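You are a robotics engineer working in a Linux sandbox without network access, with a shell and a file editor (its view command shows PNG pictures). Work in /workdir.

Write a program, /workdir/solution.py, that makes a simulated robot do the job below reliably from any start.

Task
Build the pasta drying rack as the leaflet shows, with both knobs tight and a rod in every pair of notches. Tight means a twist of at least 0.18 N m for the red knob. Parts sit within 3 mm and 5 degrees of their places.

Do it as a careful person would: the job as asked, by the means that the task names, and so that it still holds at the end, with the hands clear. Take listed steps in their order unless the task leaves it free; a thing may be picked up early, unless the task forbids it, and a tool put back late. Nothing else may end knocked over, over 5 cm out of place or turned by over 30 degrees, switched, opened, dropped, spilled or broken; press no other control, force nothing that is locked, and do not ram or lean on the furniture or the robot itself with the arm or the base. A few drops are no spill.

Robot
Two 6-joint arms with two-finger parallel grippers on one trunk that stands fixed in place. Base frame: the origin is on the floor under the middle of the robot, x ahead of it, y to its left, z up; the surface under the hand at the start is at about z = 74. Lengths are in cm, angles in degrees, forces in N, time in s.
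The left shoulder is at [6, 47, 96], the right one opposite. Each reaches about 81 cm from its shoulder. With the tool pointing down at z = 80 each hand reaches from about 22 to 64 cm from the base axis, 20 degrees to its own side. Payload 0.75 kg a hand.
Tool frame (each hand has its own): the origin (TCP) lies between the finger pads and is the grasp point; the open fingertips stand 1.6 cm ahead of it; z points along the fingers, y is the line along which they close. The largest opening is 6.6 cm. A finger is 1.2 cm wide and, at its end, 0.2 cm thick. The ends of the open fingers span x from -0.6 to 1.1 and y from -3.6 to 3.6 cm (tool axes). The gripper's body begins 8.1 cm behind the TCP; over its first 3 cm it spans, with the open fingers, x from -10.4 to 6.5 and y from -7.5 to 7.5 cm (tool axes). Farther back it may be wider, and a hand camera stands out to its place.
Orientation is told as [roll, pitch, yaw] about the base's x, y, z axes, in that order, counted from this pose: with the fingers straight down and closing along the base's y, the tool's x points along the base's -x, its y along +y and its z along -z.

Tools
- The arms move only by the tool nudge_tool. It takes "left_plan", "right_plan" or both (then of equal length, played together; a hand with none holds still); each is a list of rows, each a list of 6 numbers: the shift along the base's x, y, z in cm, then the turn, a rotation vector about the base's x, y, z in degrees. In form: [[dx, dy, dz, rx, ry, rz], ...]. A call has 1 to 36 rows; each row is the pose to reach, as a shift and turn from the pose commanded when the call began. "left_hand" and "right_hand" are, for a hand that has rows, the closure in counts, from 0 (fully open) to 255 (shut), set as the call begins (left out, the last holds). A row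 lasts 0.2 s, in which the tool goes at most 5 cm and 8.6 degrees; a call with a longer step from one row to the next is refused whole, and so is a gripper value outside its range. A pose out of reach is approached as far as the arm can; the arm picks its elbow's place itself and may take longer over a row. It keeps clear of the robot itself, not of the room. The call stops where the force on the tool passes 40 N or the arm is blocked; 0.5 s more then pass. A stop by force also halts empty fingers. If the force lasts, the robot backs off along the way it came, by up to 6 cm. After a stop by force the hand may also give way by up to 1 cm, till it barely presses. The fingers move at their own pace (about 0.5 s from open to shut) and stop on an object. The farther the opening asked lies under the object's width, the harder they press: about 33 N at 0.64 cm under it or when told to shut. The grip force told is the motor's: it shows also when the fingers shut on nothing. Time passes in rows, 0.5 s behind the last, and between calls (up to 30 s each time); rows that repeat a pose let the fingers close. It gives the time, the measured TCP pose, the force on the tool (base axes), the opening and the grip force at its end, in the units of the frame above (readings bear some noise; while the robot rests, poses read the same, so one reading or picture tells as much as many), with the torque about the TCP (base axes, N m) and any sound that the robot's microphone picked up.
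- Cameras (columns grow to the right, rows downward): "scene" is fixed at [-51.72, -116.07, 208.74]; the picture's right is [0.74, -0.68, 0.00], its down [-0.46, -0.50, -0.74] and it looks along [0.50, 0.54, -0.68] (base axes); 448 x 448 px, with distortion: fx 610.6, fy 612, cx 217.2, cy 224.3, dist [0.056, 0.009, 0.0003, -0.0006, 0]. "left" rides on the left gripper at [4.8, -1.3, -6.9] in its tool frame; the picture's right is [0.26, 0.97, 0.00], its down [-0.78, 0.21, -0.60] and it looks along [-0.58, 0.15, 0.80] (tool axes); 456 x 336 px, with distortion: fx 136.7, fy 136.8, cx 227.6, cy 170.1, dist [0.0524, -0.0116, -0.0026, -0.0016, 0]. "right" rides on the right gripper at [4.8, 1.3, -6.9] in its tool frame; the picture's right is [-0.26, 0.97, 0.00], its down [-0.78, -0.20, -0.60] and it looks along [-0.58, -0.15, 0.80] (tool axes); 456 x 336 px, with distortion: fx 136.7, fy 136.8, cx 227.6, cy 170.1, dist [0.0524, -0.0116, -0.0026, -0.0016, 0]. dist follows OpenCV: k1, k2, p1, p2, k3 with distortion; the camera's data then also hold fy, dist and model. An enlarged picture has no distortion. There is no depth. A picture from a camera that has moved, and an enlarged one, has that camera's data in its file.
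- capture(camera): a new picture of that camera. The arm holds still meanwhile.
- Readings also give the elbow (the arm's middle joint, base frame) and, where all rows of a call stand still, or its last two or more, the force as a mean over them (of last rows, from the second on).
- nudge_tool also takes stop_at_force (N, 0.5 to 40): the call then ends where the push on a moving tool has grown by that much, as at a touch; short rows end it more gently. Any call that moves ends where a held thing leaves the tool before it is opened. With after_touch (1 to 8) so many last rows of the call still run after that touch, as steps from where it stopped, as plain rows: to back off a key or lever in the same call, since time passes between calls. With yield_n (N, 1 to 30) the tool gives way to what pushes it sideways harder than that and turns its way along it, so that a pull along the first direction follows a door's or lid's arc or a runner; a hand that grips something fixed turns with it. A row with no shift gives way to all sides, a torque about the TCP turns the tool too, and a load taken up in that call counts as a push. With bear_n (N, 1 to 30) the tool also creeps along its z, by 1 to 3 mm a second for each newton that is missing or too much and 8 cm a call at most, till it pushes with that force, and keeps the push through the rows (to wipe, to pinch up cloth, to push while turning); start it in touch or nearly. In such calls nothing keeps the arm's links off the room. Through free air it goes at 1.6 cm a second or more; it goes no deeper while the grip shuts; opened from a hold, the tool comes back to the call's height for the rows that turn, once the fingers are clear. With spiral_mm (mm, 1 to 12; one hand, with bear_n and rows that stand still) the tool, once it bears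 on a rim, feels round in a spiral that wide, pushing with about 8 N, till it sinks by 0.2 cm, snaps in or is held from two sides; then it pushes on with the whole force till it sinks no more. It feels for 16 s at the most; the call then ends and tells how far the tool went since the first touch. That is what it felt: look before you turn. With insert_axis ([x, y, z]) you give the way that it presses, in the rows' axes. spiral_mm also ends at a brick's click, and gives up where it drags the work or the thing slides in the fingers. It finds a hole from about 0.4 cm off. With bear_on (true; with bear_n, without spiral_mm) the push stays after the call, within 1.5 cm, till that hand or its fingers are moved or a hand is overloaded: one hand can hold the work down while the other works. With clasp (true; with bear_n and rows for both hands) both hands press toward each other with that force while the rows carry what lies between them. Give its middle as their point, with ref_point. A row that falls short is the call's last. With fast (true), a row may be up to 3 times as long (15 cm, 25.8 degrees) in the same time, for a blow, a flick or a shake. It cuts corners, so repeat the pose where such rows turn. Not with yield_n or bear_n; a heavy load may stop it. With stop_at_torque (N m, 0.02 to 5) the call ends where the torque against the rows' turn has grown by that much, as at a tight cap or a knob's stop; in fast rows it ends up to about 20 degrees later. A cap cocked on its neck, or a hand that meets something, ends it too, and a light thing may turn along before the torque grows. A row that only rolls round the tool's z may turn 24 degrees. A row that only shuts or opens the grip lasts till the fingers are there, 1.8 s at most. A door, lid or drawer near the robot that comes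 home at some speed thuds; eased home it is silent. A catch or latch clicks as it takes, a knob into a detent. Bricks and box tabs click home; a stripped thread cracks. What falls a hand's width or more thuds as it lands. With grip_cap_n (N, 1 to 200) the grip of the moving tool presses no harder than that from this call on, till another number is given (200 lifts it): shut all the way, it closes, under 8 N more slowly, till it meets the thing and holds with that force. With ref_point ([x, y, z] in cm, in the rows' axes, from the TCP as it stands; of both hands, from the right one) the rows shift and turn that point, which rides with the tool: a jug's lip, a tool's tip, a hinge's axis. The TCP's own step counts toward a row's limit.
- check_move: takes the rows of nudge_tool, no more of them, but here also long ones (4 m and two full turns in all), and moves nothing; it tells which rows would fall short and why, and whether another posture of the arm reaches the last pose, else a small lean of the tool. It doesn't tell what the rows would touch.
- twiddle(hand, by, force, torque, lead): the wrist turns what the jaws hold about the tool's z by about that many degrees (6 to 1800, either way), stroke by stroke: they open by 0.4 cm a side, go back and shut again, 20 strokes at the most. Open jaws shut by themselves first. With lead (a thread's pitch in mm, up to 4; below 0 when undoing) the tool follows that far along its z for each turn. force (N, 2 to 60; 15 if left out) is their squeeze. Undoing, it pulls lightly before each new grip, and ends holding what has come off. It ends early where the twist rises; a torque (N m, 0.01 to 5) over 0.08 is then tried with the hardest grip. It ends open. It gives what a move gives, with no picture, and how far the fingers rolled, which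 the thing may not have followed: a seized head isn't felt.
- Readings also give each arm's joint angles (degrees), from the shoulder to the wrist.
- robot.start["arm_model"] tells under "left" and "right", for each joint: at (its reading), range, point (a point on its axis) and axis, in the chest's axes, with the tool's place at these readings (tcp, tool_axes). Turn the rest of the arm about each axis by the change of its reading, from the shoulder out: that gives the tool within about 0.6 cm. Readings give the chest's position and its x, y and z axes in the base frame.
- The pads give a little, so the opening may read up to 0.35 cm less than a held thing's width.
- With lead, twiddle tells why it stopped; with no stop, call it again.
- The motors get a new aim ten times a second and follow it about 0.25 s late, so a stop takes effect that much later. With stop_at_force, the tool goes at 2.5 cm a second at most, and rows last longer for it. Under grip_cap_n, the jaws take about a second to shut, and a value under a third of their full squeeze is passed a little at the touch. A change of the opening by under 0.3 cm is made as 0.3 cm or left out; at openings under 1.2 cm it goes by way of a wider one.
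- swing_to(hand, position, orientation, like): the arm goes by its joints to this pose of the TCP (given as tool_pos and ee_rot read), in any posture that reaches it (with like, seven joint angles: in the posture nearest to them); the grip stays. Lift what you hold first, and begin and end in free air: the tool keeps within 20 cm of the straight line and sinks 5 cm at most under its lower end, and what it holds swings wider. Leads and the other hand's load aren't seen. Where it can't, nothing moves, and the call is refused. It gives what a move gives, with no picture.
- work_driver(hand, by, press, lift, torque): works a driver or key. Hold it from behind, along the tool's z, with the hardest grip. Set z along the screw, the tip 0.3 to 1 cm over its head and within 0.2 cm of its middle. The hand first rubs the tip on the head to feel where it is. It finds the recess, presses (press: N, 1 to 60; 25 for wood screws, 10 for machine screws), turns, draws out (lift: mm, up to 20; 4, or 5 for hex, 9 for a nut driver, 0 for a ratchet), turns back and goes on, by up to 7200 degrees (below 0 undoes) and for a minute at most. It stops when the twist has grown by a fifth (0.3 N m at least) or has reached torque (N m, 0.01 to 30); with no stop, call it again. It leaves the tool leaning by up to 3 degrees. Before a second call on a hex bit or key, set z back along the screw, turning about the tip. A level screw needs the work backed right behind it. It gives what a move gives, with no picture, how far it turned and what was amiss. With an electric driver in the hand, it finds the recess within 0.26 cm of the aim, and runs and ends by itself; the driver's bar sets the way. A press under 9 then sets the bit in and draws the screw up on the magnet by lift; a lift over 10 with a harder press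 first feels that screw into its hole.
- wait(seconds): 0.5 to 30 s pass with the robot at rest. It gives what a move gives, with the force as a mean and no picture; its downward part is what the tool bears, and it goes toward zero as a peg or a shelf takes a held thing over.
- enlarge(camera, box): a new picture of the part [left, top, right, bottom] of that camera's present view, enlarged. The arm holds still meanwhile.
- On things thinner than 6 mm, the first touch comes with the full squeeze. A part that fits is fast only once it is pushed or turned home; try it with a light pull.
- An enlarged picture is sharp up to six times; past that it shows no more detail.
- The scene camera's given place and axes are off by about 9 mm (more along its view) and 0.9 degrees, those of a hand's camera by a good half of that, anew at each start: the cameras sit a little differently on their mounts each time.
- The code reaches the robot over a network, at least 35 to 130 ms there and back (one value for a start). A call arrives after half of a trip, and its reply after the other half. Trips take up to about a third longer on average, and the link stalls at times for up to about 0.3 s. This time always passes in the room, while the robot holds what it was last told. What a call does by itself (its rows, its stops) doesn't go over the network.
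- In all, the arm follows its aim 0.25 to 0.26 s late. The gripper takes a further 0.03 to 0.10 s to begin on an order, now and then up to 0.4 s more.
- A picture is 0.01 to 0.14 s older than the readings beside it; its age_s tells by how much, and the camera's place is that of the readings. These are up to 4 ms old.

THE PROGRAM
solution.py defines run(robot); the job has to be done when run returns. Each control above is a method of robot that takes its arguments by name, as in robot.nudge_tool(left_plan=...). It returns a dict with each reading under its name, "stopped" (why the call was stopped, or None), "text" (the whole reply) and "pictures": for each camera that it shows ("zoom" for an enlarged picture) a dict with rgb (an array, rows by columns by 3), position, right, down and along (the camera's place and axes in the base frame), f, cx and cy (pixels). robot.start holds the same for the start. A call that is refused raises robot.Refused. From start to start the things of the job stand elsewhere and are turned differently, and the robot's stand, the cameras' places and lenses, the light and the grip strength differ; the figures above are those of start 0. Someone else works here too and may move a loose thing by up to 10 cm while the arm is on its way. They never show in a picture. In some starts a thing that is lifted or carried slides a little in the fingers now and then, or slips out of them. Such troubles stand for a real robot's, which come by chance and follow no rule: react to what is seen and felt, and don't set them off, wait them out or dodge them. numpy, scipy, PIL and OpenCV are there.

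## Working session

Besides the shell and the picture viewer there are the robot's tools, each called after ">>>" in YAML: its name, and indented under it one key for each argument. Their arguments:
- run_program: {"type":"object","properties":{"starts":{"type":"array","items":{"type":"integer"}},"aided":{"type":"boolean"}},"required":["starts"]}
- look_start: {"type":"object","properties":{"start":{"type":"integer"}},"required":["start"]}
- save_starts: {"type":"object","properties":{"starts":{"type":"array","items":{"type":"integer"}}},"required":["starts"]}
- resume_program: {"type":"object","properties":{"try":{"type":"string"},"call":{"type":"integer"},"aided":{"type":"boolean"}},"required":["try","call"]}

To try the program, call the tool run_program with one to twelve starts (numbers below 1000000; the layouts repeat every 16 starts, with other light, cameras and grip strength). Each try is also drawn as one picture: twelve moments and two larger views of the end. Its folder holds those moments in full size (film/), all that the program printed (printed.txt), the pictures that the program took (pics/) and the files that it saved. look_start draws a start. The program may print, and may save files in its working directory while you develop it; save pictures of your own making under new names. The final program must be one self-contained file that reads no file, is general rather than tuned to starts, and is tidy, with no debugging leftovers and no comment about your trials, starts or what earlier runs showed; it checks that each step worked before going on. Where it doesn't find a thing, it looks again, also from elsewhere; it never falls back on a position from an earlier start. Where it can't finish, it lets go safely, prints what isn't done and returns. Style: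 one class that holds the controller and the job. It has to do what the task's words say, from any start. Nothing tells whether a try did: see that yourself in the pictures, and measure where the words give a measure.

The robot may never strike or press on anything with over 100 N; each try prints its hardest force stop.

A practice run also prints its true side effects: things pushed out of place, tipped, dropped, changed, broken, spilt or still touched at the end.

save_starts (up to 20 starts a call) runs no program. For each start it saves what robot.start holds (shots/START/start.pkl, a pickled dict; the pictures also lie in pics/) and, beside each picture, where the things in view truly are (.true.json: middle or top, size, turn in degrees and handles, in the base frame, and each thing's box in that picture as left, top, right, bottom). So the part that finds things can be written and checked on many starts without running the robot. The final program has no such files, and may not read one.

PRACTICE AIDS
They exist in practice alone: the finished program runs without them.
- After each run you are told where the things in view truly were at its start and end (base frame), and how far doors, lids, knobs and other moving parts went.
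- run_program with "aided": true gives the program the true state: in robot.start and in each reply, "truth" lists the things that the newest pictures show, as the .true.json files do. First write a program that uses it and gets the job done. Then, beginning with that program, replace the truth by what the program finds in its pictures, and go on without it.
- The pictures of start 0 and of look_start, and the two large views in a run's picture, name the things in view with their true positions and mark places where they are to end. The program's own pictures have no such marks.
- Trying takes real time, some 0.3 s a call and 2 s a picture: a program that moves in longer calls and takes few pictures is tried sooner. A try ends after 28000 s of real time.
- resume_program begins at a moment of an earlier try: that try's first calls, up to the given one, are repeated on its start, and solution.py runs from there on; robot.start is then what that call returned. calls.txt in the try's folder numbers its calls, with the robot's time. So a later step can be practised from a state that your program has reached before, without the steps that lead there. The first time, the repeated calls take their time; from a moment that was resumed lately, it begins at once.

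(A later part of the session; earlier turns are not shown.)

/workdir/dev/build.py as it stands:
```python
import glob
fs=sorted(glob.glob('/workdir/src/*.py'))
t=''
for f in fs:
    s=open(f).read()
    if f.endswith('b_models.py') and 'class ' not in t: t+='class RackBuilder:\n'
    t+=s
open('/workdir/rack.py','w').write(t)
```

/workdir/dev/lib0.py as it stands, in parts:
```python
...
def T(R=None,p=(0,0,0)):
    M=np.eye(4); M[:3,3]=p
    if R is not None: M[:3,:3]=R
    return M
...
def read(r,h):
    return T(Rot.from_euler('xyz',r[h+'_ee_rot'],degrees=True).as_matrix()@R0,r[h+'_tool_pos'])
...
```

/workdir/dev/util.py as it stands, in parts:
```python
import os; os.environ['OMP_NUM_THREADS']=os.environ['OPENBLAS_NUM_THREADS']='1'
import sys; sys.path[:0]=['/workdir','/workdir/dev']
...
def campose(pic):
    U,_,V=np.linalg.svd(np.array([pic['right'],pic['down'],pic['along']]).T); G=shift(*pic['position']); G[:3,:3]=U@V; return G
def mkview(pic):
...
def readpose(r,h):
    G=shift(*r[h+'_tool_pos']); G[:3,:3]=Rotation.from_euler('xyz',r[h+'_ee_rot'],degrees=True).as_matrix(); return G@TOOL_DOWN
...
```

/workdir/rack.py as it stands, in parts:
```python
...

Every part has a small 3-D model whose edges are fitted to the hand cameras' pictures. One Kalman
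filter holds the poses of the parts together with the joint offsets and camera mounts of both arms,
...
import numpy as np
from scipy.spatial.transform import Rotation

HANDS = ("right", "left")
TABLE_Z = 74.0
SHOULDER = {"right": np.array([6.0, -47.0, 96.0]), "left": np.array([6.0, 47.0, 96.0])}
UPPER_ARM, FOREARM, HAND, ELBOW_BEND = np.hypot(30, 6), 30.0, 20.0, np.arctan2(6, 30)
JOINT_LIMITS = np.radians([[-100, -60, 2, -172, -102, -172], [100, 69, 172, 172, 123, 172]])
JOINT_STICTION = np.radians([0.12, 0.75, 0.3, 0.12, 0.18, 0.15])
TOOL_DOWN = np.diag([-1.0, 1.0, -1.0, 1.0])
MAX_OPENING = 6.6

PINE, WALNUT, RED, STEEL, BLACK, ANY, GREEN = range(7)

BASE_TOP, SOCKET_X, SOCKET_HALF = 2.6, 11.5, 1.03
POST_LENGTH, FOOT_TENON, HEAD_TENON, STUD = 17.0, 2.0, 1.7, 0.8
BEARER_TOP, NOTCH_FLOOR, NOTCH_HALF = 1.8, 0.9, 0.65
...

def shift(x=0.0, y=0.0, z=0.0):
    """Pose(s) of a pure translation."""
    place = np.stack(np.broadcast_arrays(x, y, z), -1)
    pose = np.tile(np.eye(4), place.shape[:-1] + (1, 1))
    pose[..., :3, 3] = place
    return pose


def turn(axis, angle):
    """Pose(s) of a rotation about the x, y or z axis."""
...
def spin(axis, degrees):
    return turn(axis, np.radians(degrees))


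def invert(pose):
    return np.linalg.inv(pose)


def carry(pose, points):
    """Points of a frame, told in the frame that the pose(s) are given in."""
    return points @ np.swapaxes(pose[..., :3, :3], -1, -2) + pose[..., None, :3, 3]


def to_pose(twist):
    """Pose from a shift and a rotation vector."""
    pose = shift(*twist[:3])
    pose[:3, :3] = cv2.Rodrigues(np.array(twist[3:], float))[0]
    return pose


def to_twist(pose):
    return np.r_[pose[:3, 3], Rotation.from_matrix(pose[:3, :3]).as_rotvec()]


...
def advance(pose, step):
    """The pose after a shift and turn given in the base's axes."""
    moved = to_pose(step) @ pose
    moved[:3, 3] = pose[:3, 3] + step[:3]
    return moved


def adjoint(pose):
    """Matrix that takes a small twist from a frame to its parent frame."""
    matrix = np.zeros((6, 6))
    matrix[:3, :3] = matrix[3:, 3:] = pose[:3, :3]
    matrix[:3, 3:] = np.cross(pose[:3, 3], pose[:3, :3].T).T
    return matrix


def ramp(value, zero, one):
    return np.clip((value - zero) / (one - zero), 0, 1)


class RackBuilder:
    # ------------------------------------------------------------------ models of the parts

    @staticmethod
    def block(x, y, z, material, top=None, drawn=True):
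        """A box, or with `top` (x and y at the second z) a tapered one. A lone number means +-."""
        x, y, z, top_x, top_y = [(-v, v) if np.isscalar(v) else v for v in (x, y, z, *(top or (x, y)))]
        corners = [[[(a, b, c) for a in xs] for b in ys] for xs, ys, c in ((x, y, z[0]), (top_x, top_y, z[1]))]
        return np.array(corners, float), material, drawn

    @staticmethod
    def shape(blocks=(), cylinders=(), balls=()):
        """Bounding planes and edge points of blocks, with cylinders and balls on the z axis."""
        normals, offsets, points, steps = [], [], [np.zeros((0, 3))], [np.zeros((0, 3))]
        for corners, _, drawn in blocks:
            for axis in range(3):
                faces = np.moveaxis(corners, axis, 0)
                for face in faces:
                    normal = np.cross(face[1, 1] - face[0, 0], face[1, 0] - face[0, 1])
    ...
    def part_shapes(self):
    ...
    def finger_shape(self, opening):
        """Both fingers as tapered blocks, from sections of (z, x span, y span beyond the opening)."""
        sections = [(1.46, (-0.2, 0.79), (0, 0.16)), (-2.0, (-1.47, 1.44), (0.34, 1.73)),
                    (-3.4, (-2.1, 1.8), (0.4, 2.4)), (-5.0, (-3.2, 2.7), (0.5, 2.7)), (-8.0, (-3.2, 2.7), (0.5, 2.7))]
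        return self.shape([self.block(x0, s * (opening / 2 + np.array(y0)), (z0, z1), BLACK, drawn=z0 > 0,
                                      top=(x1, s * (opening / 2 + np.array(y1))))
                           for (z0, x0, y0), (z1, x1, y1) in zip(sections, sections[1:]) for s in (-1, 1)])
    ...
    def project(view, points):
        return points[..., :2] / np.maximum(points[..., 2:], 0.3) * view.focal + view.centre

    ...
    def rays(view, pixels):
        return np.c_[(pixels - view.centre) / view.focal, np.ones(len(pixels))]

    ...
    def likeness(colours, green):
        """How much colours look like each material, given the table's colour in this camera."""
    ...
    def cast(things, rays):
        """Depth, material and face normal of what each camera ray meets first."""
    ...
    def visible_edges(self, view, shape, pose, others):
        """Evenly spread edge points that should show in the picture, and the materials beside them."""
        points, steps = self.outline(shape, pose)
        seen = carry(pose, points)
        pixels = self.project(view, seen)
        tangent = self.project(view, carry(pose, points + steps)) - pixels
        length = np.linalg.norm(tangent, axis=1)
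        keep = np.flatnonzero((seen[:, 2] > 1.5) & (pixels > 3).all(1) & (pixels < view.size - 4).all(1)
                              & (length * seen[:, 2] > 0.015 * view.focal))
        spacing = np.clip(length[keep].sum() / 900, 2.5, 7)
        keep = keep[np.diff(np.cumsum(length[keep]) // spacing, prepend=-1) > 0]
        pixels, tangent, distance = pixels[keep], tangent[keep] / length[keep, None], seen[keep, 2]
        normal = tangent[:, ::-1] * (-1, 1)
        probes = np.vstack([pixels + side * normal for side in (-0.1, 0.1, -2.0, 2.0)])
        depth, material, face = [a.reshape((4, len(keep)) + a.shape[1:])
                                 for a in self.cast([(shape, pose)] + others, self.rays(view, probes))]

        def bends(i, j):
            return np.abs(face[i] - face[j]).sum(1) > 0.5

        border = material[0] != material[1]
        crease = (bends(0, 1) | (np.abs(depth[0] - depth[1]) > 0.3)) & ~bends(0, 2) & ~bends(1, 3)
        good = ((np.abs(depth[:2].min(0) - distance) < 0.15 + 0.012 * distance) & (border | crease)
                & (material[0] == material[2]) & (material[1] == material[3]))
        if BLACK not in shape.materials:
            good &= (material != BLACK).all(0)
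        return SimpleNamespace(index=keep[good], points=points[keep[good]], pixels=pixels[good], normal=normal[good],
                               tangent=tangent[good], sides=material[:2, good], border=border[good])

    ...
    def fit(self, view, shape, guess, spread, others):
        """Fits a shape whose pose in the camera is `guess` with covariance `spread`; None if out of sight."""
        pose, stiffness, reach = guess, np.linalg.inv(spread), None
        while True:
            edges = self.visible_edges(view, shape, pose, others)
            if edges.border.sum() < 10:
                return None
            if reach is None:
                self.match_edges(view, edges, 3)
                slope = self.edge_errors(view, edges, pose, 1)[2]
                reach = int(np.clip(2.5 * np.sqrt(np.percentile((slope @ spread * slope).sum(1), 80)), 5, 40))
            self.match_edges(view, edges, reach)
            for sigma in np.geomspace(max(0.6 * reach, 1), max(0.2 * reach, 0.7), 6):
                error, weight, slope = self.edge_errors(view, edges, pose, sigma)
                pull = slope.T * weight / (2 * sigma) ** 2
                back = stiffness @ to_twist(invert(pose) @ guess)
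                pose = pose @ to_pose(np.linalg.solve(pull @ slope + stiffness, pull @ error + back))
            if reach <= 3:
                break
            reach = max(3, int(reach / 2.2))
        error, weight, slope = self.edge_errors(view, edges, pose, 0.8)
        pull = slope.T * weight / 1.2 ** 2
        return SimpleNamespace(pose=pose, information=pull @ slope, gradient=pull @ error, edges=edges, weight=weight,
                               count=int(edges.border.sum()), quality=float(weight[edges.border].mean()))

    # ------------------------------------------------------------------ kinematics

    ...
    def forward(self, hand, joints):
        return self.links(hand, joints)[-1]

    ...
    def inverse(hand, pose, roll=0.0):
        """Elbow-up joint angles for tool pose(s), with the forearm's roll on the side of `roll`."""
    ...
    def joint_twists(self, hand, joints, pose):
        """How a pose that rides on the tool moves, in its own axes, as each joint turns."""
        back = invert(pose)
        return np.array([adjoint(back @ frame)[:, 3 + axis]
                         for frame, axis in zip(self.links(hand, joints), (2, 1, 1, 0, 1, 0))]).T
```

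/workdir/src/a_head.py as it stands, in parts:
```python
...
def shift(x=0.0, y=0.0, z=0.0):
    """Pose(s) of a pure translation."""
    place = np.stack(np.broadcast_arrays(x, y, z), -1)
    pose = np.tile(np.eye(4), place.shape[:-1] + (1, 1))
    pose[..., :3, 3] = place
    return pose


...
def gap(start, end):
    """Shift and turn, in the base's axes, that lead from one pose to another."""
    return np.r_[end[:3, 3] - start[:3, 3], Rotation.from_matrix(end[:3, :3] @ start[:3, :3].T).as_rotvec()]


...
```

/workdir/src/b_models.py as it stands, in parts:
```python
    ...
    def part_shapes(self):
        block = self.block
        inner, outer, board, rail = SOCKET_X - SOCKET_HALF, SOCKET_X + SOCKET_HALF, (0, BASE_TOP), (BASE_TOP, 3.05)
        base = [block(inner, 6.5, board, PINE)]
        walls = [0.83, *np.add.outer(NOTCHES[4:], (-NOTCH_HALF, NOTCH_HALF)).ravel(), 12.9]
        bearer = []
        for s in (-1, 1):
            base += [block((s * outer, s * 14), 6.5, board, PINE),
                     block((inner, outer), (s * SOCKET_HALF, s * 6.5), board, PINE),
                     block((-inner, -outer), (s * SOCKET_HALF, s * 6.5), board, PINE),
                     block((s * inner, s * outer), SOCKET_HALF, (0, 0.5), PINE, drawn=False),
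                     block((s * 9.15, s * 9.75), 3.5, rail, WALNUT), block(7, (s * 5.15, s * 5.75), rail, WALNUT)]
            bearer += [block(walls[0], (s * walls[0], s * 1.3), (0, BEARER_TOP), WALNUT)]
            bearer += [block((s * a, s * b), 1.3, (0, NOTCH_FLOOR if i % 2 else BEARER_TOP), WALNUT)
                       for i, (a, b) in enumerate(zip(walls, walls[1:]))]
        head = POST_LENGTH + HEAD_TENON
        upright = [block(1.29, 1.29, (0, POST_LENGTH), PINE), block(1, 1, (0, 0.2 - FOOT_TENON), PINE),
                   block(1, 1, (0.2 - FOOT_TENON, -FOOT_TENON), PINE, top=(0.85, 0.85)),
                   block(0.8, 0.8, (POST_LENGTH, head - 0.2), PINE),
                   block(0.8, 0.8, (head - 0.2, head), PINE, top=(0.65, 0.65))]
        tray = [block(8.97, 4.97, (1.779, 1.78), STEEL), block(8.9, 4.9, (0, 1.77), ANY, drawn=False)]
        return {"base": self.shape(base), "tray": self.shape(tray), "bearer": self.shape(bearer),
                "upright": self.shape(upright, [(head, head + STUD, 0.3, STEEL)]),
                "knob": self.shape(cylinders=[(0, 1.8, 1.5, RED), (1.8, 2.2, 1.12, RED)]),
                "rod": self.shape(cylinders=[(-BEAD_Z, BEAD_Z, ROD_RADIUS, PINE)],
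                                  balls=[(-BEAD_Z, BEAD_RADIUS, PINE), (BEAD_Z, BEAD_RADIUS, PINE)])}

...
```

View /workdir/pics/m1.png

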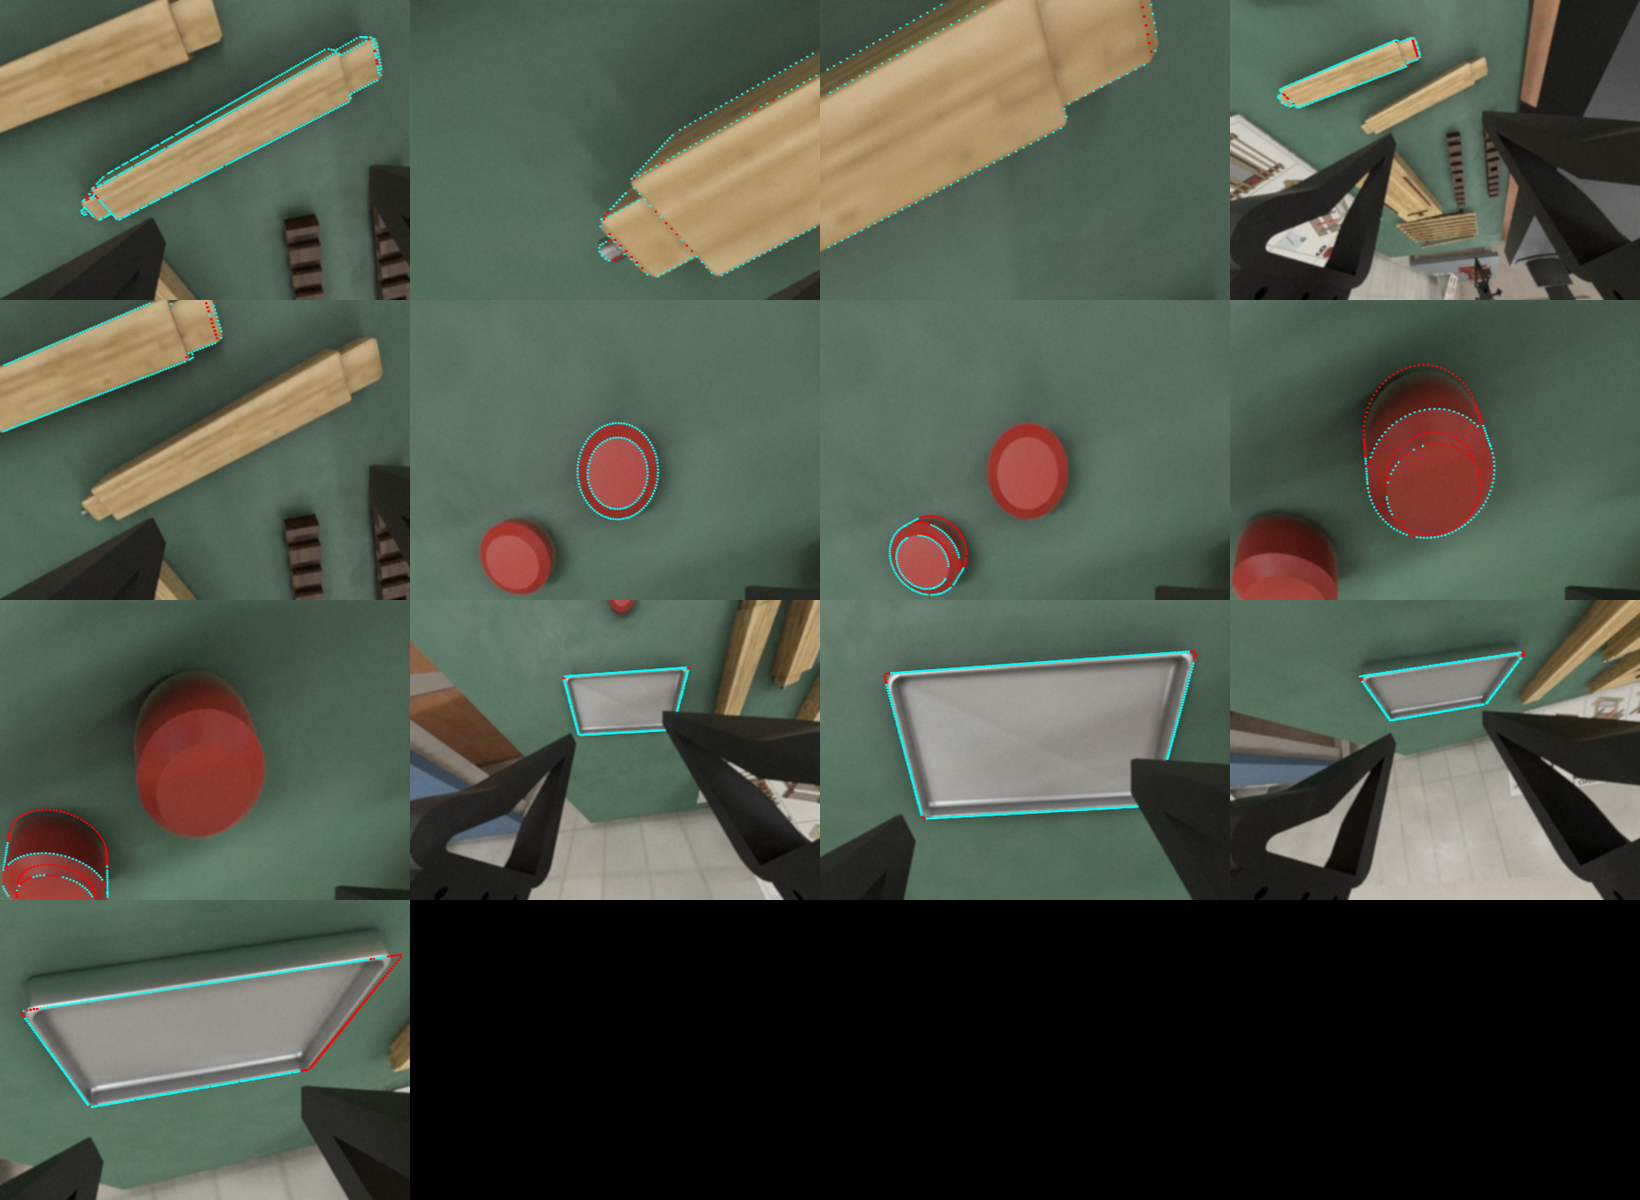

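```bash
cd /workdir; sed -i 's/^POST_LENGTH, FOOT_TENON, HEAD_TENON, STUD = .*/POST_LENGTH, FOOT_TENON, HEAD_TENON, STUD = 17.0, 2.0, 1.8, 0.72/' src/a_head.py; sed -i 's/(head, head + STUD, 0.3, STEEL)/(head, head + STUD, 0.24, STEEL)/; s/(1.8, 2.2, 1.12, RED)/(1.8, 2.2, 1.1, RED)/; s/block(8.97, 4.97, (1.779, 1.78), STEEL)/block(9.02, 5.02, (1.779, 1.78), STEEL)/' src/b_models.py; python3 dev/build.py; cat dev/fric.py | head -40; cd dev; cat > sag.py <<'E'
from util import *
B=RackBuilder.__new__(RackBuilder)
SG={'right':np.ones(6),'left':np.array([-1,1,1,-1,1,-1])}
for f,hs in(('007_start2',['right']),('008_start0',['right','left'])):
    log=pickle.load(open(f'/workdir/runs/{f}/log.pkl','rb'))
    for h in hs:
        prev=None
        for n,k,r,c in log[:30]:
            if 'time' not in r or c is None or r['stopped']: continue
            rd=np.radians(r[h+'_joint angles'])[[0,1,3,4,5,6]]*SG[h]; q=B.inverse(h,readpose(r,h),rd[3]); a=B.inverse(h,c[h],rd[3])
            if prev is not None and np.abs(a-prev).max()>0.05:
                F=B.forward(h,q); P=F@shift(z=-12); J=B.joint_twists(h,q,P); tau=J[:3].T@(P[:3,:3].T@[0,0,10])/100
                print(h,np.degrees(q-rd),'off',np.degrees(a-q),'dir',np.sign(a-prev)*(np.abs(a-prev)>.01),'tau',tau, gap(B.forward(h,rd),readpose(r,h))[:3])
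            prev=a
E
python3 sag.py
```

```text
import sys; sys.path.insert(0,'/workdir/dev')
from lib0 import *; import pickle
from scipy.optimize import least_squares
np.set_printoptions(linewidth=200,suppress=True,precision=2)
def grav(k,q):
    G,J,P=k.fk(q,True); A=J[3:].T
    ms=[(0.8,P[1]*.3+P[2]*.7,2),(0.9,P[2]*.4+P[4]*.6,3),(0.7,(G@[-1.5,0,-11,1])[:3],6)]
    tau=np.zeros(6)
    for m,c,n in ms:
        for j in range(n): tau[j]+=A[j]@np.cross(c-P[j],[0,0,-9.81*m])/100
    return tau
for s in (0,5,4):
    log=pickle.load(open(f'runs/005_start{s}/log.pkl','rb')); st=log[0][2]; k=Kin(st,'right')
    D=[];prev=log[1][3]['right']
    for n,kw,r,c in log[2:]:
        if n=='nudge_tool':
            q=k.ik(read(r,'right'),joints(r,'right')); G=c['right']; qc=k.ik(G,q)
            w=lg(prev[:3,:3]@G[:3,:3].T); N=len(kw['right_plan'])-2
            Gb=T(rv(w/N)@G[:3,:3],G[:3,3]+(prev[:3,3]-G[:3,3])/N); dq=np.degrees(qc-k.ik(Gb,qc)); prev=G
            J=k.fk(q,True)[1]; tau=J.T@np.r_[np.array(r['right_mean force'])/100,r['right_moment']]
            D.append((G,q,dq,grav(k,q),tau))
    def es(x): return np.array([np.degrees(k.ik(T(G[:3,:3]@rv(x[3:6]),G[:3,3]+x[:3]),q)-q) for G,q,dq,g,t in D])
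    dq=np.array([d[2] for d in D]); g=np.array([d[3] for d in D]); tau=np.array([d[4] for d in D]); sg=np.clip(dq/0.7,-1,1)
    e0=es(np.zeros(6)); dE=np.array([(es(v*h)-e0)/h for v,h in zip(np.eye(6),[.2]*3+[.005]*3)])
    def res(x): return np.r_[(e0+np.tensordot(x[:6],dE,1)-x[6:12]*sg-x[12:18]*g).ravel(),x[12:18]*.2]
    x=least_squares(res,np.zeros(18),loss='soft_l1',f_scale=0.15).x
    e=e0+np.tensordot(x[:6],dE,1)
    print(s,'dp',x[:3],'dr',np.degrees(x[3:6]),'start rot',np.degrees(lg(R0.T@read(st,'right')[:3,:3])),'\n dead',x[6:12],'sag',x[12:],'res',res(x)[:-6].reshape(-1,6).std(0))
    for j in range(6):
        p=np.polyfit(tau[:,j],e[:,j],1); print('  j',j,'deg/Nm',p,'res',(np.polyval(p,tau[:,j])-e[:,j]).std().round(2),end='')
    print()
    if s==0: print(np.c_[dq,e,tau][:12])
right [ 0.03 -0.05  0.02 -0.01  0.09  0.06] off [-0.03 -0.4  -0.25  0.11 -0.01  0.34] dir [-1.  1.  1.  0. -1.  1.] tau [-0.   -4.06 -2.84 -0.    0.01 -0.  ] [-0.04 -0.01  0.03]
right [-0.01 -0.11  0.09  0.04  0.05  0.02] off [ 0.   -0.54 -0.32  0.06 -0.17 -0.02] dir [ 0.  0.  0. -0.  0. -1.] tau [ 0.   -4.06 -2.83 -0.    0.01  0.  ] [-0.05 -0.03  0.04]
right [ 0.02 -0.08  0.05 -0.    0.07  0.11] off [-0.02 -0.57 -0.28  0.   -0.29  0.29] dir [0. 0. 0. 0. 0. 1.] tau [ 0.   -4.06 -2.83 -0.    0.02  0.  ] [-0.05 -0.02  0.03]
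right [-0.02 -0.13  0.08 -0.01  0.01  0.08] off [-0.08 -1.75 -0.04  0.11 -0.37 -0.09] dir [ 1. -1.  1.  0. -1.  1.] tau [-0.   -4.39 -2.86 -0.    0.03 -0.  ] [-0.   -0.04  0.06]
right [-0.04 -0.11  0.14 -0.01 -0.08  0.07] off [-0.06 -1.58 -0.31  0.01  0.02 -0.08] dir [ 0.  0.  0. -0.  0. -1.] tau [-0.   -4.38 -2.87 -0.    0.03  0.  ] [ 0.01 -0.05  0.01]
right [-0.06 -0.12  0.    0.04  0.06  0.03] off [-0.04 -1.56 -0.27  0.06 -0.11 -0.44] dir [ 0.  0.  0. -0. -0. -1.] tau [ 0.   -4.38 -2.87 -0.    0.03  0.  ] [ 0.02 -0.03  0.09]
right [-0.01 -0.08  0.04 -0.06  0.02  0.15] off [-0.1  -1.5  -0.31  0.16 -0.08  0.15] dir [0. 0. 0. 0. 0. 1.] tau [-0.   -4.38 -2.87 -0.    0.03  0.  ] [ 0.01 -0.04  0.04]
right [ 0.01 -0.13  0.09 -0.04  0.06  0.04] off [-0.02 -0.2  -0.02  0.04 -0.5   0.06] dir [ 0.  1.  1. -0. -1.  0.] tau [ 0.   -4.35 -2.66 -0.    0.01  0.  ] [-0.03 -0.05  0.05]
right [ 0.01 -0.08  0.16 -0.11 -0.08  0.16] off [-0.01 -0.45 -0.39  0.11  0.04  0.04] dir [0. 0. 0. 0. 0. 1.] tau [ 0.   -4.35 -2.65 -0.    0.01  0.  ] [-0.01 -0.06 -0.01]
right [-0.   -0.17  0.17 -0.06 -0.04  0.06] off [-0.1  -0.18 -0.93  0.35  0.48 -0.25] dir [-1.  1. -1.  1.  1. -1.] tau [ 0.   -4.7  -2.33  0.24  0.32  0.  ] [-0.02 -0.05  0.06]
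right [-0.02 -0.07  0.02 -0.04  0.03  0.07] off [ 0.21 -1.99  0.32 -0.26 -0.52  0.32] dir [ 1. -1.  1. -1. -1.  1.] tau [ 0.   -4.39 -2.75  0.    0.03 -0.  ] [ 0.01 -0.03  0.04]
right [-0.02 -0.1   0.08  0.06  0.02 -0.03] off [-0.28 -0.32 -0.   -0.16 -0.38 -0.37] dir [-1. -1.  1. -0. -1. -1.] tau [ 0.   -2.49 -1.99  0.    0.01  0.  ] [-0.04  0.01  0.01]
left [ 0.03 -0.04  0.09 -0.01 -0.08  0.02] off [ 0.19 -0.3   0.03 -0.14 -0.5   0.04] dir [ 1.  1.  1.  1. -1.  1.] tau [ 0.   -3.42 -2.31 -0.43 -0.62 -0.  ] [-0.03  0.03  0.01]
left [ 0.03 -0.07  0.06  0.    0.06 -0.06] off [-0.15 -0.62 -0.74 -0.    0.02  0.04] dir [-1. -1. -1. -1.  1. -1.] tau [-0.   -2.55 -2.9   0.    0.02  0.  ] [-0.03  0.05  0.  ]
```

```bash
cd /workdir; python3 - <<'E'
s=open('src/a_head.py').read()
s=s.replace("np.hypot(30, 6), 30.0, 20.0, np.arctan2(6, 30)","np.hypot(30, 5.955), 30.0, 20.0, np.arctan2(5.955, 30)")
s=s.replace("JOINT_STICTION = np.radians([0.12, 0.75, 0.3, 0.12, 0.18, 0.15])\n",
"""JOINT_SIGNS = {"right": np.ones(6), "left": np.array([-1, 1, 1, -1, 1, -1])}
JOINT_STICTION = np.radians([0.12, 0.73, 0.34, 0.12, 0.2, 0.15])
JOINT_STIFFNESS = 100 * np.array([43, 265, 300, 10, 37, 10.0])  # N cm per radian
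""")
s=s.replace("MAX_OPENING = 6.6\n","""MAX_OPENING = 6.6
FINGERTIP = np.array([0.3, 0.0, 1.46])
PICTURE = np.array([456, 336])
CELL = 1 / 3
MAP_X, MAP_Y = np.meshgrid(np.arange(14, 92, CELL), np.arange(-95, 85, CELL), indexing="ij")
""")
s=s.replace("from scipy.spatial.transform import Rotation","from scipy.sparse.csgraph import shortest_path\nfrom scipy.spatial.transform import Rotation")
s=s.replace('''def ramp(''','''def variance(shifts, degrees):
    """Covariance of a twist from the standard deviations of its shifts and turns."""
    return np.diag(np.r_[np.broadcast_to(shifts, 3), np.radians(np.broadcast_to(degrees, 3))] ** 2)


def upright_tool(x, y, z, yaw=0.0, lean=0.0):
    """Pose(s) of a tool that points down, turned by `yaw` and leaning forward by `lean` degrees."""
    return shift(x, y, z) @ spin("z", yaw) @ spin("y", -np.asarray(lean)) @ TOOL_DOWN


def ramp(''')
open('src/a_head.py','w').write(s)

s=open('src/c_vision.py').read()
s=s.replace('''tangent=tangent[good], sides=material[:2, good], border=border[good])''','''tangent=tangent[good], sides=material[:2, good], border=border[good],
                               outward=(np.sign(depth[3] - depth[2]) * border * view.focal / distance)[good])''')
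s=s.replace('''        pull = slope.T * weight / 1.2 ** 2
        return SimpleNamespace(pose=pose, information=pull @ slope, gradient=pull @ error, edges=edges, weight=weight,
                               count=int(edges.border.sum()), quality=float(weight[edges.border].mean()))''','''        pull = slope.T * weight / 1.2 ** 2
        swell = edges.outward * weight / 1.2 ** 2  # the whole outline may look a hair thicker or thinner
        pull -= np.outer(slope.T @ swell, swell) / (swell @ edges.outward + (0.012 + 0.0007 * guess[2, 3]) ** -2)
        return SimpleNamespace(pose=pose, information=pull @ slope, gradient=pull @ error, edges=edges, weight=weight,
                               count=int(edges.border.sum()), quality=float(weight[edges.border].mean()))''')
open('src/c_vision.py','w').write(s)
E
cat > src/b_init.py <<'E'
class RackBuilder:
    """Finds the parts, plans and drives both arms, and does the job."""

    def __init__(self, robot):
        self.robot = robot
        self.random = np.random.default_rng(1)
        self.shapes = self.part_shapes()
        self.grasps = self.part_grasps()
        self.things, self.parts, self.cov = [], [], np.zeros((0, 0))
        self.right, self.left = self.arms = [self.add(name, "arm") for name in HANDS]
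        for arm in self.arms:
            arm.bias, arm.lag, arm.trim, arm.load = np.zeros(6), np.zeros(6), np.zeros(6), None
            arm.green = (-0.27, -0.15, 105.0)
            self.cov[arm.slot, arm.slot] = np.diag(np.radians([0.7, 0.3, 0.3, 2.2, 2.2, 2.2]) ** 2)
        self.note(robot.start)
        for arm in self.arms:
            arm.aim = arm.joints + self.sag(arm, arm.joints)
            picture = robot.start["pictures"][arm.name]
            axes = Rotation.from_matrix(np.column_stack([picture[key] for key in ("right", "down", "along")]))
            place = to_pose(np.r_[picture["position"], axes.as_rotvec()])
            arm.lens = SimpleNamespace(focal=picture["f"], centre=np.array([picture["cx"], picture["cy"]]))
            arm.camera = self.add(f"{arm.name} camera", "camera")
            self.put(arm.camera, arm, invert(self.where(arm)) @ place, 0.4, 0.6)
        self.table = self.to_rest = self.to_leaflet = None

E
cat > src/e_state.py <<'E'
    # ------------------------------------------------------------------ what is known: the Kalman filter

    def add(self, name, kind):
        """A thing with six unknowns: an arm's joint offsets, or else its pose on its parent."""
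        size = len(self.cov)
        self.cov = np.pad(self.cov, (0, 6))
        self.things.append(SimpleNamespace(name=name, kind=kind, shape=self.shapes.get(kind), parent=None, pose=np.eye(4),
                                           slot=slice(size, size + 6), seat=None, lost=kind in self.shapes))
        return self.things[-1]

    def where(self, thing, view=None):
        """Pose in the base frame, now or when a picture was taken."""
        if thing is None:
            return np.eye(4)
        if thing.kind == "arm":
            return self.forward(thing.name, (view.joints[thing.name] if view else thing.joints) + thing.bias)
        return self.where(thing.parent, view) @ thing.pose

    def middle(self, part):
        return carry(self.where(part), (part.shape.low + part.shape.high)[None] / 2)[0]

    def relation(self, thing, frame, view=None):
        """Pose of a thing in another's frame, and its derivative by all unknowns."""
        pose, slope = self.where(thing, view), np.zeros((6, len(self.cov)))
        for link, sign in ((thing, 1), (frame, -1)):
            while link:
                if link.kind == "arm":
                    joints = (view.joints[link.name] if view else link.joints) + link.bias
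                    slope[:, link.slot] += sign * self.joint_twists(link.name, joints, pose)
                else:
                    slope[:, link.slot] += sign * adjoint(invert(pose) @ self.where(link, view))
                link = link.parent
        return invert(self.where(frame, view)) @ pose, slope

    def doubt(self, thing, frame, point):
        """Standard deviations, along the base's axes, of a point of a thing as seen from a frame."""
        pose = self.where(thing)
        slope = (adjoint(invert(shift(*point)) @ pose) @ self.relation(thing, frame)[1])[:3]
        return np.sqrt(np.diag(slope @ self.cov @ slope.T))

    def loosen(self, thing, shifts, degrees, frame=None):
        """Allows for a thing having moved, along and about the axes of a frame (or the base's, at its middle)."""
        pose = self.where(thing)
        if frame is None:
            frame = shift(*self.middle(thing)) if thing.shape else pose
        lever = adjoint(invert(pose) @ frame)
        self.cov[thing.slot, thing.slot] += lever @ variance(shifts, degrees) @ lever.T

    def put(self, thing, parent, pose, shifts, degrees):
        """Forgets what was known of a thing's pose and starts from a new one."""
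        thing.parent, thing.pose, thing.lost = parent, pose, False
        self.cov[thing.slot] = self.cov[:, thing.slot] = 0
        self.loosen(thing, shifts, degrees)

    def attach(self, thing, parent):
        """From now on the thing rides on another parent; None is the table."""
        change = np.eye(len(self.cov))
        thing.pose, change[thing.slot] = self.relation(thing, parent)
        thing.parent, self.cov = parent, change @ self.cov @ change.T

    def correct(self, thing, frame, seen, information, gradient=0, view=None):
        """Iterated Kalman update from a measured pose of a thing in another's frame."""
        applied = np.zeros(len(self.cov))
        for _ in range(2):
            pose, slope = self.relation(thing, frame, view)
            spread = self.cov @ slope.T
            gain = spread @ np.linalg.inv(np.eye(6) + information @ slope @ spread)
            step = gain @ (information @ (to_twist(invert(pose) @ seen) + slope @ applied) + gradient) - applied
            applied += step
            for each in self.things:
                if each.kind == "arm":
                    each.bias = each.bias + step[each.slot]
                else:
                    each.pose = each.pose @ to_pose(step[each.slot])
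        self.cov = self.cov - gain @ information @ spread.T
        self.cov = (self.cov + self.cov.T) / 2

    # ------------------------------------------------------------------ looking

    def photograph(self, arm, points=None):
        """An enlarged picture of the given points, or else of all that lies ahead of the fingers."""
        low, high = np.array([78, 0]), np.array([378, 220])
        if points is not None:
            pixels = self.project(arm.lens, carry(invert(self.where(arm.camera)), points))
            low, high = np.clip([pixels.min(0) - 8, pixels.max(0) + 8], 0, PICTURE)
        size = np.clip(((high - low) / PICTURE).max(), 1 / 5, 1) * PICTURE
        corner = np.clip((low + high - size) / 2, 0, PICTURE - size)
        picture = self.call("enlarge", camera=arm.name, box=[int(v) for v in (*corner, *(corner + size))])["pictures"]["zoom"]
        image = cv2.GaussianBlur(picture["rgb"].astype(np.float32), (0, 0), 0.6)
        colours = image[::3, ::3].reshape(-1, 3) + 4
        colours = colours[(colours[:, 0] < 0.86 * colours[:, 1]) & (colours[:, 2] < 0.97 * colours[:, 1])]
        if len(colours) > 2000:
            arm.green = (*np.median(np.log(colours[:, [0, 2]] / colours[:, [1]]), 0), np.median(colours.mean(1)))
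        return SimpleNamespace(arm=arm, image=image, green=arm.green, focal=picture["f"], size=np.array(image.shape[1::-1]),
                               centre=np.array([picture["cx"], picture["cy"]]),
                               joints={each.name: each.joints for each in self.arms})

    def scene(self, view, things):
        """Shapes of things with their poses in a picture's camera."""
        back = invert(self.where(view.arm.camera, view))
        return [(thing.shape, back @ self.where(thing, view)) for thing in things if thing.shape and not thing.lost]

    def sight(self, view, thing):
        """Fits a thing in a picture near where it is expected; None if it doesn't show there."""
        guess, slope = self.relation(thing, view.arm.camera, view)
        own = adjoint(shift(*(thing.shape.low + thing.shape.high) / 2))
        noise = own @ variance(0.012, 0.08) @ own.T
        if view.arm not in (thing, thing.parent):
            lever = adjoint(invert(guess) @ invert(view.arm.camera.pose))
            noise += lever @ variance(0.025, 0.08) @ lever.T
        others = self.scene(view, [each for each in self.things if each is not thing])
        fit = self.fit(view, thing.shape, guess, slope @ self.cov @ slope.T + 4 * noise, others)
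        if fit:
            damping = np.linalg.inv(np.eye(6) + fit.information @ noise)
            fit.information, fit.gradient = damping @ fit.information, damping @ fit.gradient
        return fit

    def measure(self, view, thing):
        """Updates a thing's pose from a picture. Tells whether it was there, or None if it was out of sight."""
        fit = self.sight(view, thing)
        if fit and fit.quality > 0.4:
            self.correct(thing, view.arm.camera, fit.pose, fit.information, fit.gradient, view)
        return fit and fit.quality > 0.4

    def look(self, arm, things, around, radius):
        """Measures things in a new picture of the surroundings of a point."""
        view = self.photograph(arm, around + radius * np.vstack([np.eye(3)[:2], -np.eye(3)[:2]]))
        return [self.measure(view, thing) for thing in things]

E
cat > src/f_motion.py <<'E'
    # ------------------------------------------------------------------ driving the arms

    def call(self, tool, **arguments):
        reply = getattr(self.robot, tool)(**arguments)
        if "time" in reply:
            self.note(reply)
        return reply

    def note(self, reply):
        """Takes in the readings; the coarse joint angles are refined by the tool's pose."""
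        weights = np.diag([100, 100, 100, 700, 700, 700.0]) ** 2
        for arm in self.arms:
            rotation = Rotation.from_euler("xyz", reply[f"{arm.name}_ee_rot"], degrees=True).as_rotvec()
            pose = to_pose(np.r_[reply[f"{arm.name}_tool_pos"], rotation]) @ TOOL_DOWN
            joints = np.radians(np.delete(reply[f"{arm.name}_joint angles"], 2)) * JOINT_SIGNS[arm.name]
            slope = self.joint_twists(arm.name, joints, pose)
            miss = to_twist(invert(self.forward(arm.name, joints)) @ pose)
            arm.joints = joints + np.linalg.solve(slope.T @ weights @ slope + 1e6 * np.eye(6), slope.T @ weights @ miss)
            arm.opening = reply[f"{arm.name}_opening"]
            arm.shape = self.finger_shape(arm.opening)

    def give(self, arm, joints, point, force):
        """How far the aim of the soft joints must lead for the tool to push with a force at one of its points."""
        frame = shift(*carry(self.forward(arm.name, joints), np.array([point]))[0])
        return self.joint_twists(arm.name, joints, frame)[:3].T @ force / JOINT_STIFFNESS

    def sag(self, arm, joints):
        return self.give(arm, joints, (0, 0, -12), (0, 0, 10)) * (0, 1.08, 0.8, 0, 0, 0)

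    def play(self, arm, aims, **options):
        """Sends joint aims as rows. Tells whether all were played; if not, takes up where the arm is."""
        poses = [self.forward(arm.name, arm.aim)]
        for before, aim in zip([arm.aim, *aims], aims):
            step = gap(poses[-1], self.forward(arm.name, aim))
            count = int(max(np.linalg.norm(step[:3]) / 4.7, np.degrees(np.linalg.norm(step[3:])) / 8.2)) + 1
            poses += list(self.forward(arm.name, np.linspace(before, aim, count + 1)[1:]))
        for first in range(0, len(poses) - 1, 36):
            rows = np.array([gap(poses[first], pose) for pose in poses[first + 1:first + 37]])
            rows[:, 3:] = np.degrees(rows[:, 3:])
            reply = self.call("nudge_tool", **{f"{arm.name}_plan": rows.round(4).tolist()}, **options)
            if reply["stopped"] or "out of reach" in reply["text"]:
                arm.aim = arm.joints + (0 if reply["stopped"] else self.sag(arm, arm.joints))
                arm.trim = np.zeros(6)
                return False
        arm.aim = aims[-1]
        return True

    def drive(self, arm, path, pace=1.0, free=True, **options):
        """Follows true joint waypoints, leading each joint by its sag and stiction. `free` means out of touch."""
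        path = np.vstack([arm.joints, np.array(path) - arm.bias])
        path = np.vstack([path[:1]] + [np.linspace(a, b, 9)[1:] for a, b in zip(path, path[1:])])
        poses = self.forward(arm.name, path)
        effort = np.r_[0, np.cumsum(np.max([np.linalg.norm(np.diff(poses[:, :3, 3], axis=0), axis=1) / 4.2,
                                            np.linalg.norm(np.diff(poses[:, :3, :3], axis=0), axis=(1, 2)) / 0.19,
                                            np.abs(np.diff(path, axis=0)).max(1) / 0.17], 0) / pace + 1e-9)]
        steps = np.ones(int(effort[-1] + 1.6))
        steps[-1] = 0.4
        marks = np.cumsum(steps) / steps.sum() * effort[-1]
        aims, before = [], arm.joints
        for joints in np.column_stack([np.interp(marks, effort, column) for column in path.T]):
            arm.lag = np.where(np.abs(joints - before) > 0.0005, np.sign(joints - before) * JOINT_STICTION, arm.lag)
            aims.append(joints + self.sag(arm, joints) + arm.lag + arm.trim)
            before = joints
        arrived = self.play(arm, aims, **options)
        if arrived and free:
            arm.trim = np.clip(arm.trim + before - arm.joints, -0.03, 0.03)
        walk = np.abs(np.diff(path, axis=0)).sum(0).clip(0, 1)
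        self.cov[arm.slot, arm.slot] += np.diag(walk * np.radians(0.03) ** 2)
        return arrived

    def glide(self, arm, goal, pace=0.5, **options):
        """Moves the tool along a straight line to a true pose."""
        start, path = self.where(arm), [arm.joints + arm.bias]
        step = gap(start, goal)
        for share in np.linspace(0, 1, 2 + int(np.linalg.norm(step[:3]) / 1.5 + 6 * np.linalg.norm(step[3:])))[1:]:
            pose, joints = advance(start, share * step), path[-1]
            for _ in range(3):
                slope = self.joint_twists(arm.name, joints, pose) * [[1], [1], [1], [15], [15], [15]]
                miss = to_twist(invert(self.forward(arm.name, joints)) @ pose) * [1, 1, 1, 15, 15, 15]
                joints = joints + np.linalg.solve(slope.T @ slope + 2 * np.eye(6), slope.T @ miss)
            path.append(joints)
        return self.drive(arm, path[1:], pace, **options)

    def raise_by(self, arm, height, pace=0.5, **options):
        return self.glide(arm, shift(z=height) @ self.where(arm), pace, **options)

    def settle(self, arm, goal, point=FINGERTIP, tolerance=(0.08, 0.08, 0.25), degrees=0.7, tries=4):
        """Corrects the tool until a point of it is within tolerance of where the goal pose puts it."""
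        lever = shift(*point)
        for attempt in range(tries + 1):
            miss = gap(self.where(arm) @ lever, goal @ lever)
            if (np.abs(miss[:3]) < tolerance).all() and np.degrees(np.linalg.norm(miss[3:])) < degrees:
                return True
            if attempt == tries or not self.glide(arm, goal, 0.4):
                return False

    def set_fingers(self, arm, opening):
        """Opens the fingers to a width, or shuts them hard for 0."""
        counts = int(np.clip(round((MAX_OPENING - opening) * 255 / MAX_OPENING), 0, 255))
        self.play(arm, [arm.aim], **{f"{arm.name}_hand": counts})

E
cat > src/g_plan.py <<'E'
    # ------------------------------------------------------------------ keeping clear, and paths

    @staticmethod
    def hand_spheres(arm, opening):
        """Rows of x, y, z and radius that cover the gripper, in the tool's frame."""
        fingers = [(1.25, (0.05, 0.55), 0.1, 0.25), (0.5, (-0.2, 0.65), 0.28, 0.38), (-0.6, (-0.45, 0.7), 0.58, 0.55),
                   (-2.0, (-0.8, 0.7), 1.0, 0.85), (-3.7, (-1.3, 0.9), 1.4, 1.2), (-5.7, (-2.0, 1.6), 1.6, 1.6)]
        side = 1.5 if arm.name == "right" else -1.5
        return np.array([(x, s * (opening / 2 + y), z, r) for z, xs, y, r in fingers for x in xs for s in (-1, 1)]
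                        + [(x, y, -9.2, 2.1) for x in (-1.8, 0.8) for y in (-6.2, -3.1, 0, 3.1, 6.2)]
                        + [(5.5, side, -8.6, 1.5), (3.3, side, -9.0, 1.2), (-8.2, 0, -11.5, 3.4), (-5, 0, -12.5, 2.6),
                           (-0.7, 0, -12.5, 3.8), (0, 0, -16.5, 3.8), (0, 0, -20, 4.0)])

    def body(self, arm, joints, opening, loaded=True):
        """Centres and radii of spheres that cover an arm, and what it holds, at many joint sets."""
        spheres = self.hand_spheres(arm, opening)
        if loaded and arm.load:
            low, high, rounding = HULLS[arm.load.kind]
            radius = rounding + np.min(np.subtract(high, low)) * 0.65 + 0.2
            axes = [np.linspace(a, b, 2 + int((b - a) / 2.4)) if b - a > 3 else [(a + b) / 2] for a, b in zip(low, high)]
            points = carry(arm.load.pose, np.stack(np.meshgrid(*axes), -1).reshape(-1, 3))
            spheres = np.vstack([spheres, np.c_[points, np.full(len(points), radius)]])
        links = self.links(arm.name, joints)
        along = np.arange(5, 31, 5.0)[:, None]
        points = [carry(links[6], spheres[:, :3]), carry(links[3], along * (-1, 0, 0)), carry(links[1], along[2:] * (0, 0, 1))]
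        return np.concatenate(points, -2), np.r_[spheres[:, 3], np.full(10, 4.2)]

    @staticmethod
    def lookup(layer, points):
        """Values of a table map under points."""
        rows = np.clip((points[..., 0] - MAP_X[0, 0]) / CELL + 0.5, 0, layer.shape[0] - 1).astype(int)
        columns = np.clip((points[..., 1] - MAP_Y[0, 0]) / CELL + 0.5, 0, layer.shape[1] - 1).astype(int)
        return layer[rows, columns]

    @staticmethod
    def to_hull(kind, pose, points):
        low, high, rounding = HULLS[kind]
        points = (points - pose[:3, 3]) @ pose[:3, :3]
        return np.linalg.norm(points - np.clip(points, low, high), axis=-1) - rounding

    def obstacles(self, *ignore):
        """Kinds and poses of the parts that lie or stand somewhere."""
        return [(part.kind, self.where(part)) for part in self.parts
                if not part.lost and part not in ignore and part.parent not in self.arms]

    def clearance(self, arm, joints, opening, obstacles, loaded=True, other_arm=True):
        """Free distance round each sphere of an arm at many joint sets, with the spheres' radii."""
        points, radii = self.body(arm, joints, opening, loaded)
        x, height = points[..., 0], points[..., 2] - TABLE_Z
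        free = np.minimum(height, np.hypot(np.maximum(x - PLATFORM_X, 0), np.maximum(points[..., 2] - PLATFORM_Z, 0)) - 0.7)
        column = np.linalg.norm(points[..., :-10, :] - SHOULDER[arm.name] + (0, 0, 4), axis=-1) - 11
        free[..., :-10] = np.minimum(free[..., :-10], column)
        if self.table is not None:
            free = np.minimum(free, np.hypot(self.lookup(self.to_rest, points), np.maximum(height - 1.7, 0)))
            free = np.minimum(free, np.hypot(self.lookup(self.to_leaflet, points), np.maximum(height - 32, 0)))
        for kind, pose in obstacles:
            near = height < pose[2, 3] - TABLE_Z + (30 if kind == "upright" else 14)
            free[near] = np.minimum(free[near], self.to_hull(kind, pose, points[near]))
        if other_arm:
            other = self.other(arm)
            low, high = points.min((0, 1)) - 10, points.max((0, 1)) + 10
            for centre, radius in zip(*self.body(other, other.joints + other.bias, other.opening)):
                if (centre > low).all() and (centre < high).all():
                    free = np.minimum(free, np.linalg.norm(points - centre, axis=-1) - radius)
        return free - radii, radii

    def other(self, arm):
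        return self.left if arm is self.right else self.right

    def postures(self, arm, stages):
        """Joints for the first of some arrays of tool poses, and what it costs to reach them all; inf if out of reach."""
        choices = []
        for roll in (0, np.pi):
            joints = [self.inverse(arm.name, stages[0], roll)]
            joints += [self.inverse(arm.name, poses, joints[0][..., 3]) for poses in stages[1:]]
            joints = np.array(joints)
            room = np.minimum(joints - JOINT_LIMITS[0], JOINT_LIMITS[1] - joints).min(-1)
            bend = joints[..., 2] - ELBOW_BEND
            cost = (4 * np.exp(-8 * room.clip(0)) + 30 * np.exp(-7 * bend.clip(0)) + 0.4 * np.abs(joints[..., 3])
                    + 3 * np.exp(-(joints[..., 4] / 0.3) ** 2) + 3 * np.abs(joints - joints[0])[..., 3])
            choices.append((joints, np.where((room > 0.05) & (bend > 0.3), cost, np.inf).max(0)))
        (joints, cost), (flipped, flipped_cost) = choices
        return np.where((cost <= flipped_cost)[:, None], joints, flipped), np.minimum(cost, flipped_cost)

    def rate(self, arm, stages, opening, obstacles, other_arm=False):
        """Like `postures`, with a cost for passing near things, and inf for touching them."""
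        joints, cost = self.postures(arm, stages)
        opening = np.broadcast_to(opening, cost.shape)
        for width in np.unique(opening):
            for stage in joints[:2]:
                index = np.flatnonzero(np.isfinite(cost) & (opening == width))
                if len(index):
                    free, radii = self.clearance(arm, stage[index], width, obstacles, False, other_arm)
                    cost[index] += np.where(free.min(1) > 0, np.exp(-4 * free.clip(0) / (radii + 0.2)).sum(1), np.inf)
        return joints, cost

    def route(self, arm, goal, opening):
        """Joint waypoints to a goal that keep well clear of everything, or None."""
        start, obstacles = arm.joints + arm.bias, self.obstacles()

        def free(joints):
            return self.clearance(arm, joints, opening, obstacles)[0].min(1)

        def apart(a, b):
            return np.linalg.norm((a - b) * (45, 45, 35, 15, 20, 10), axis=-1)

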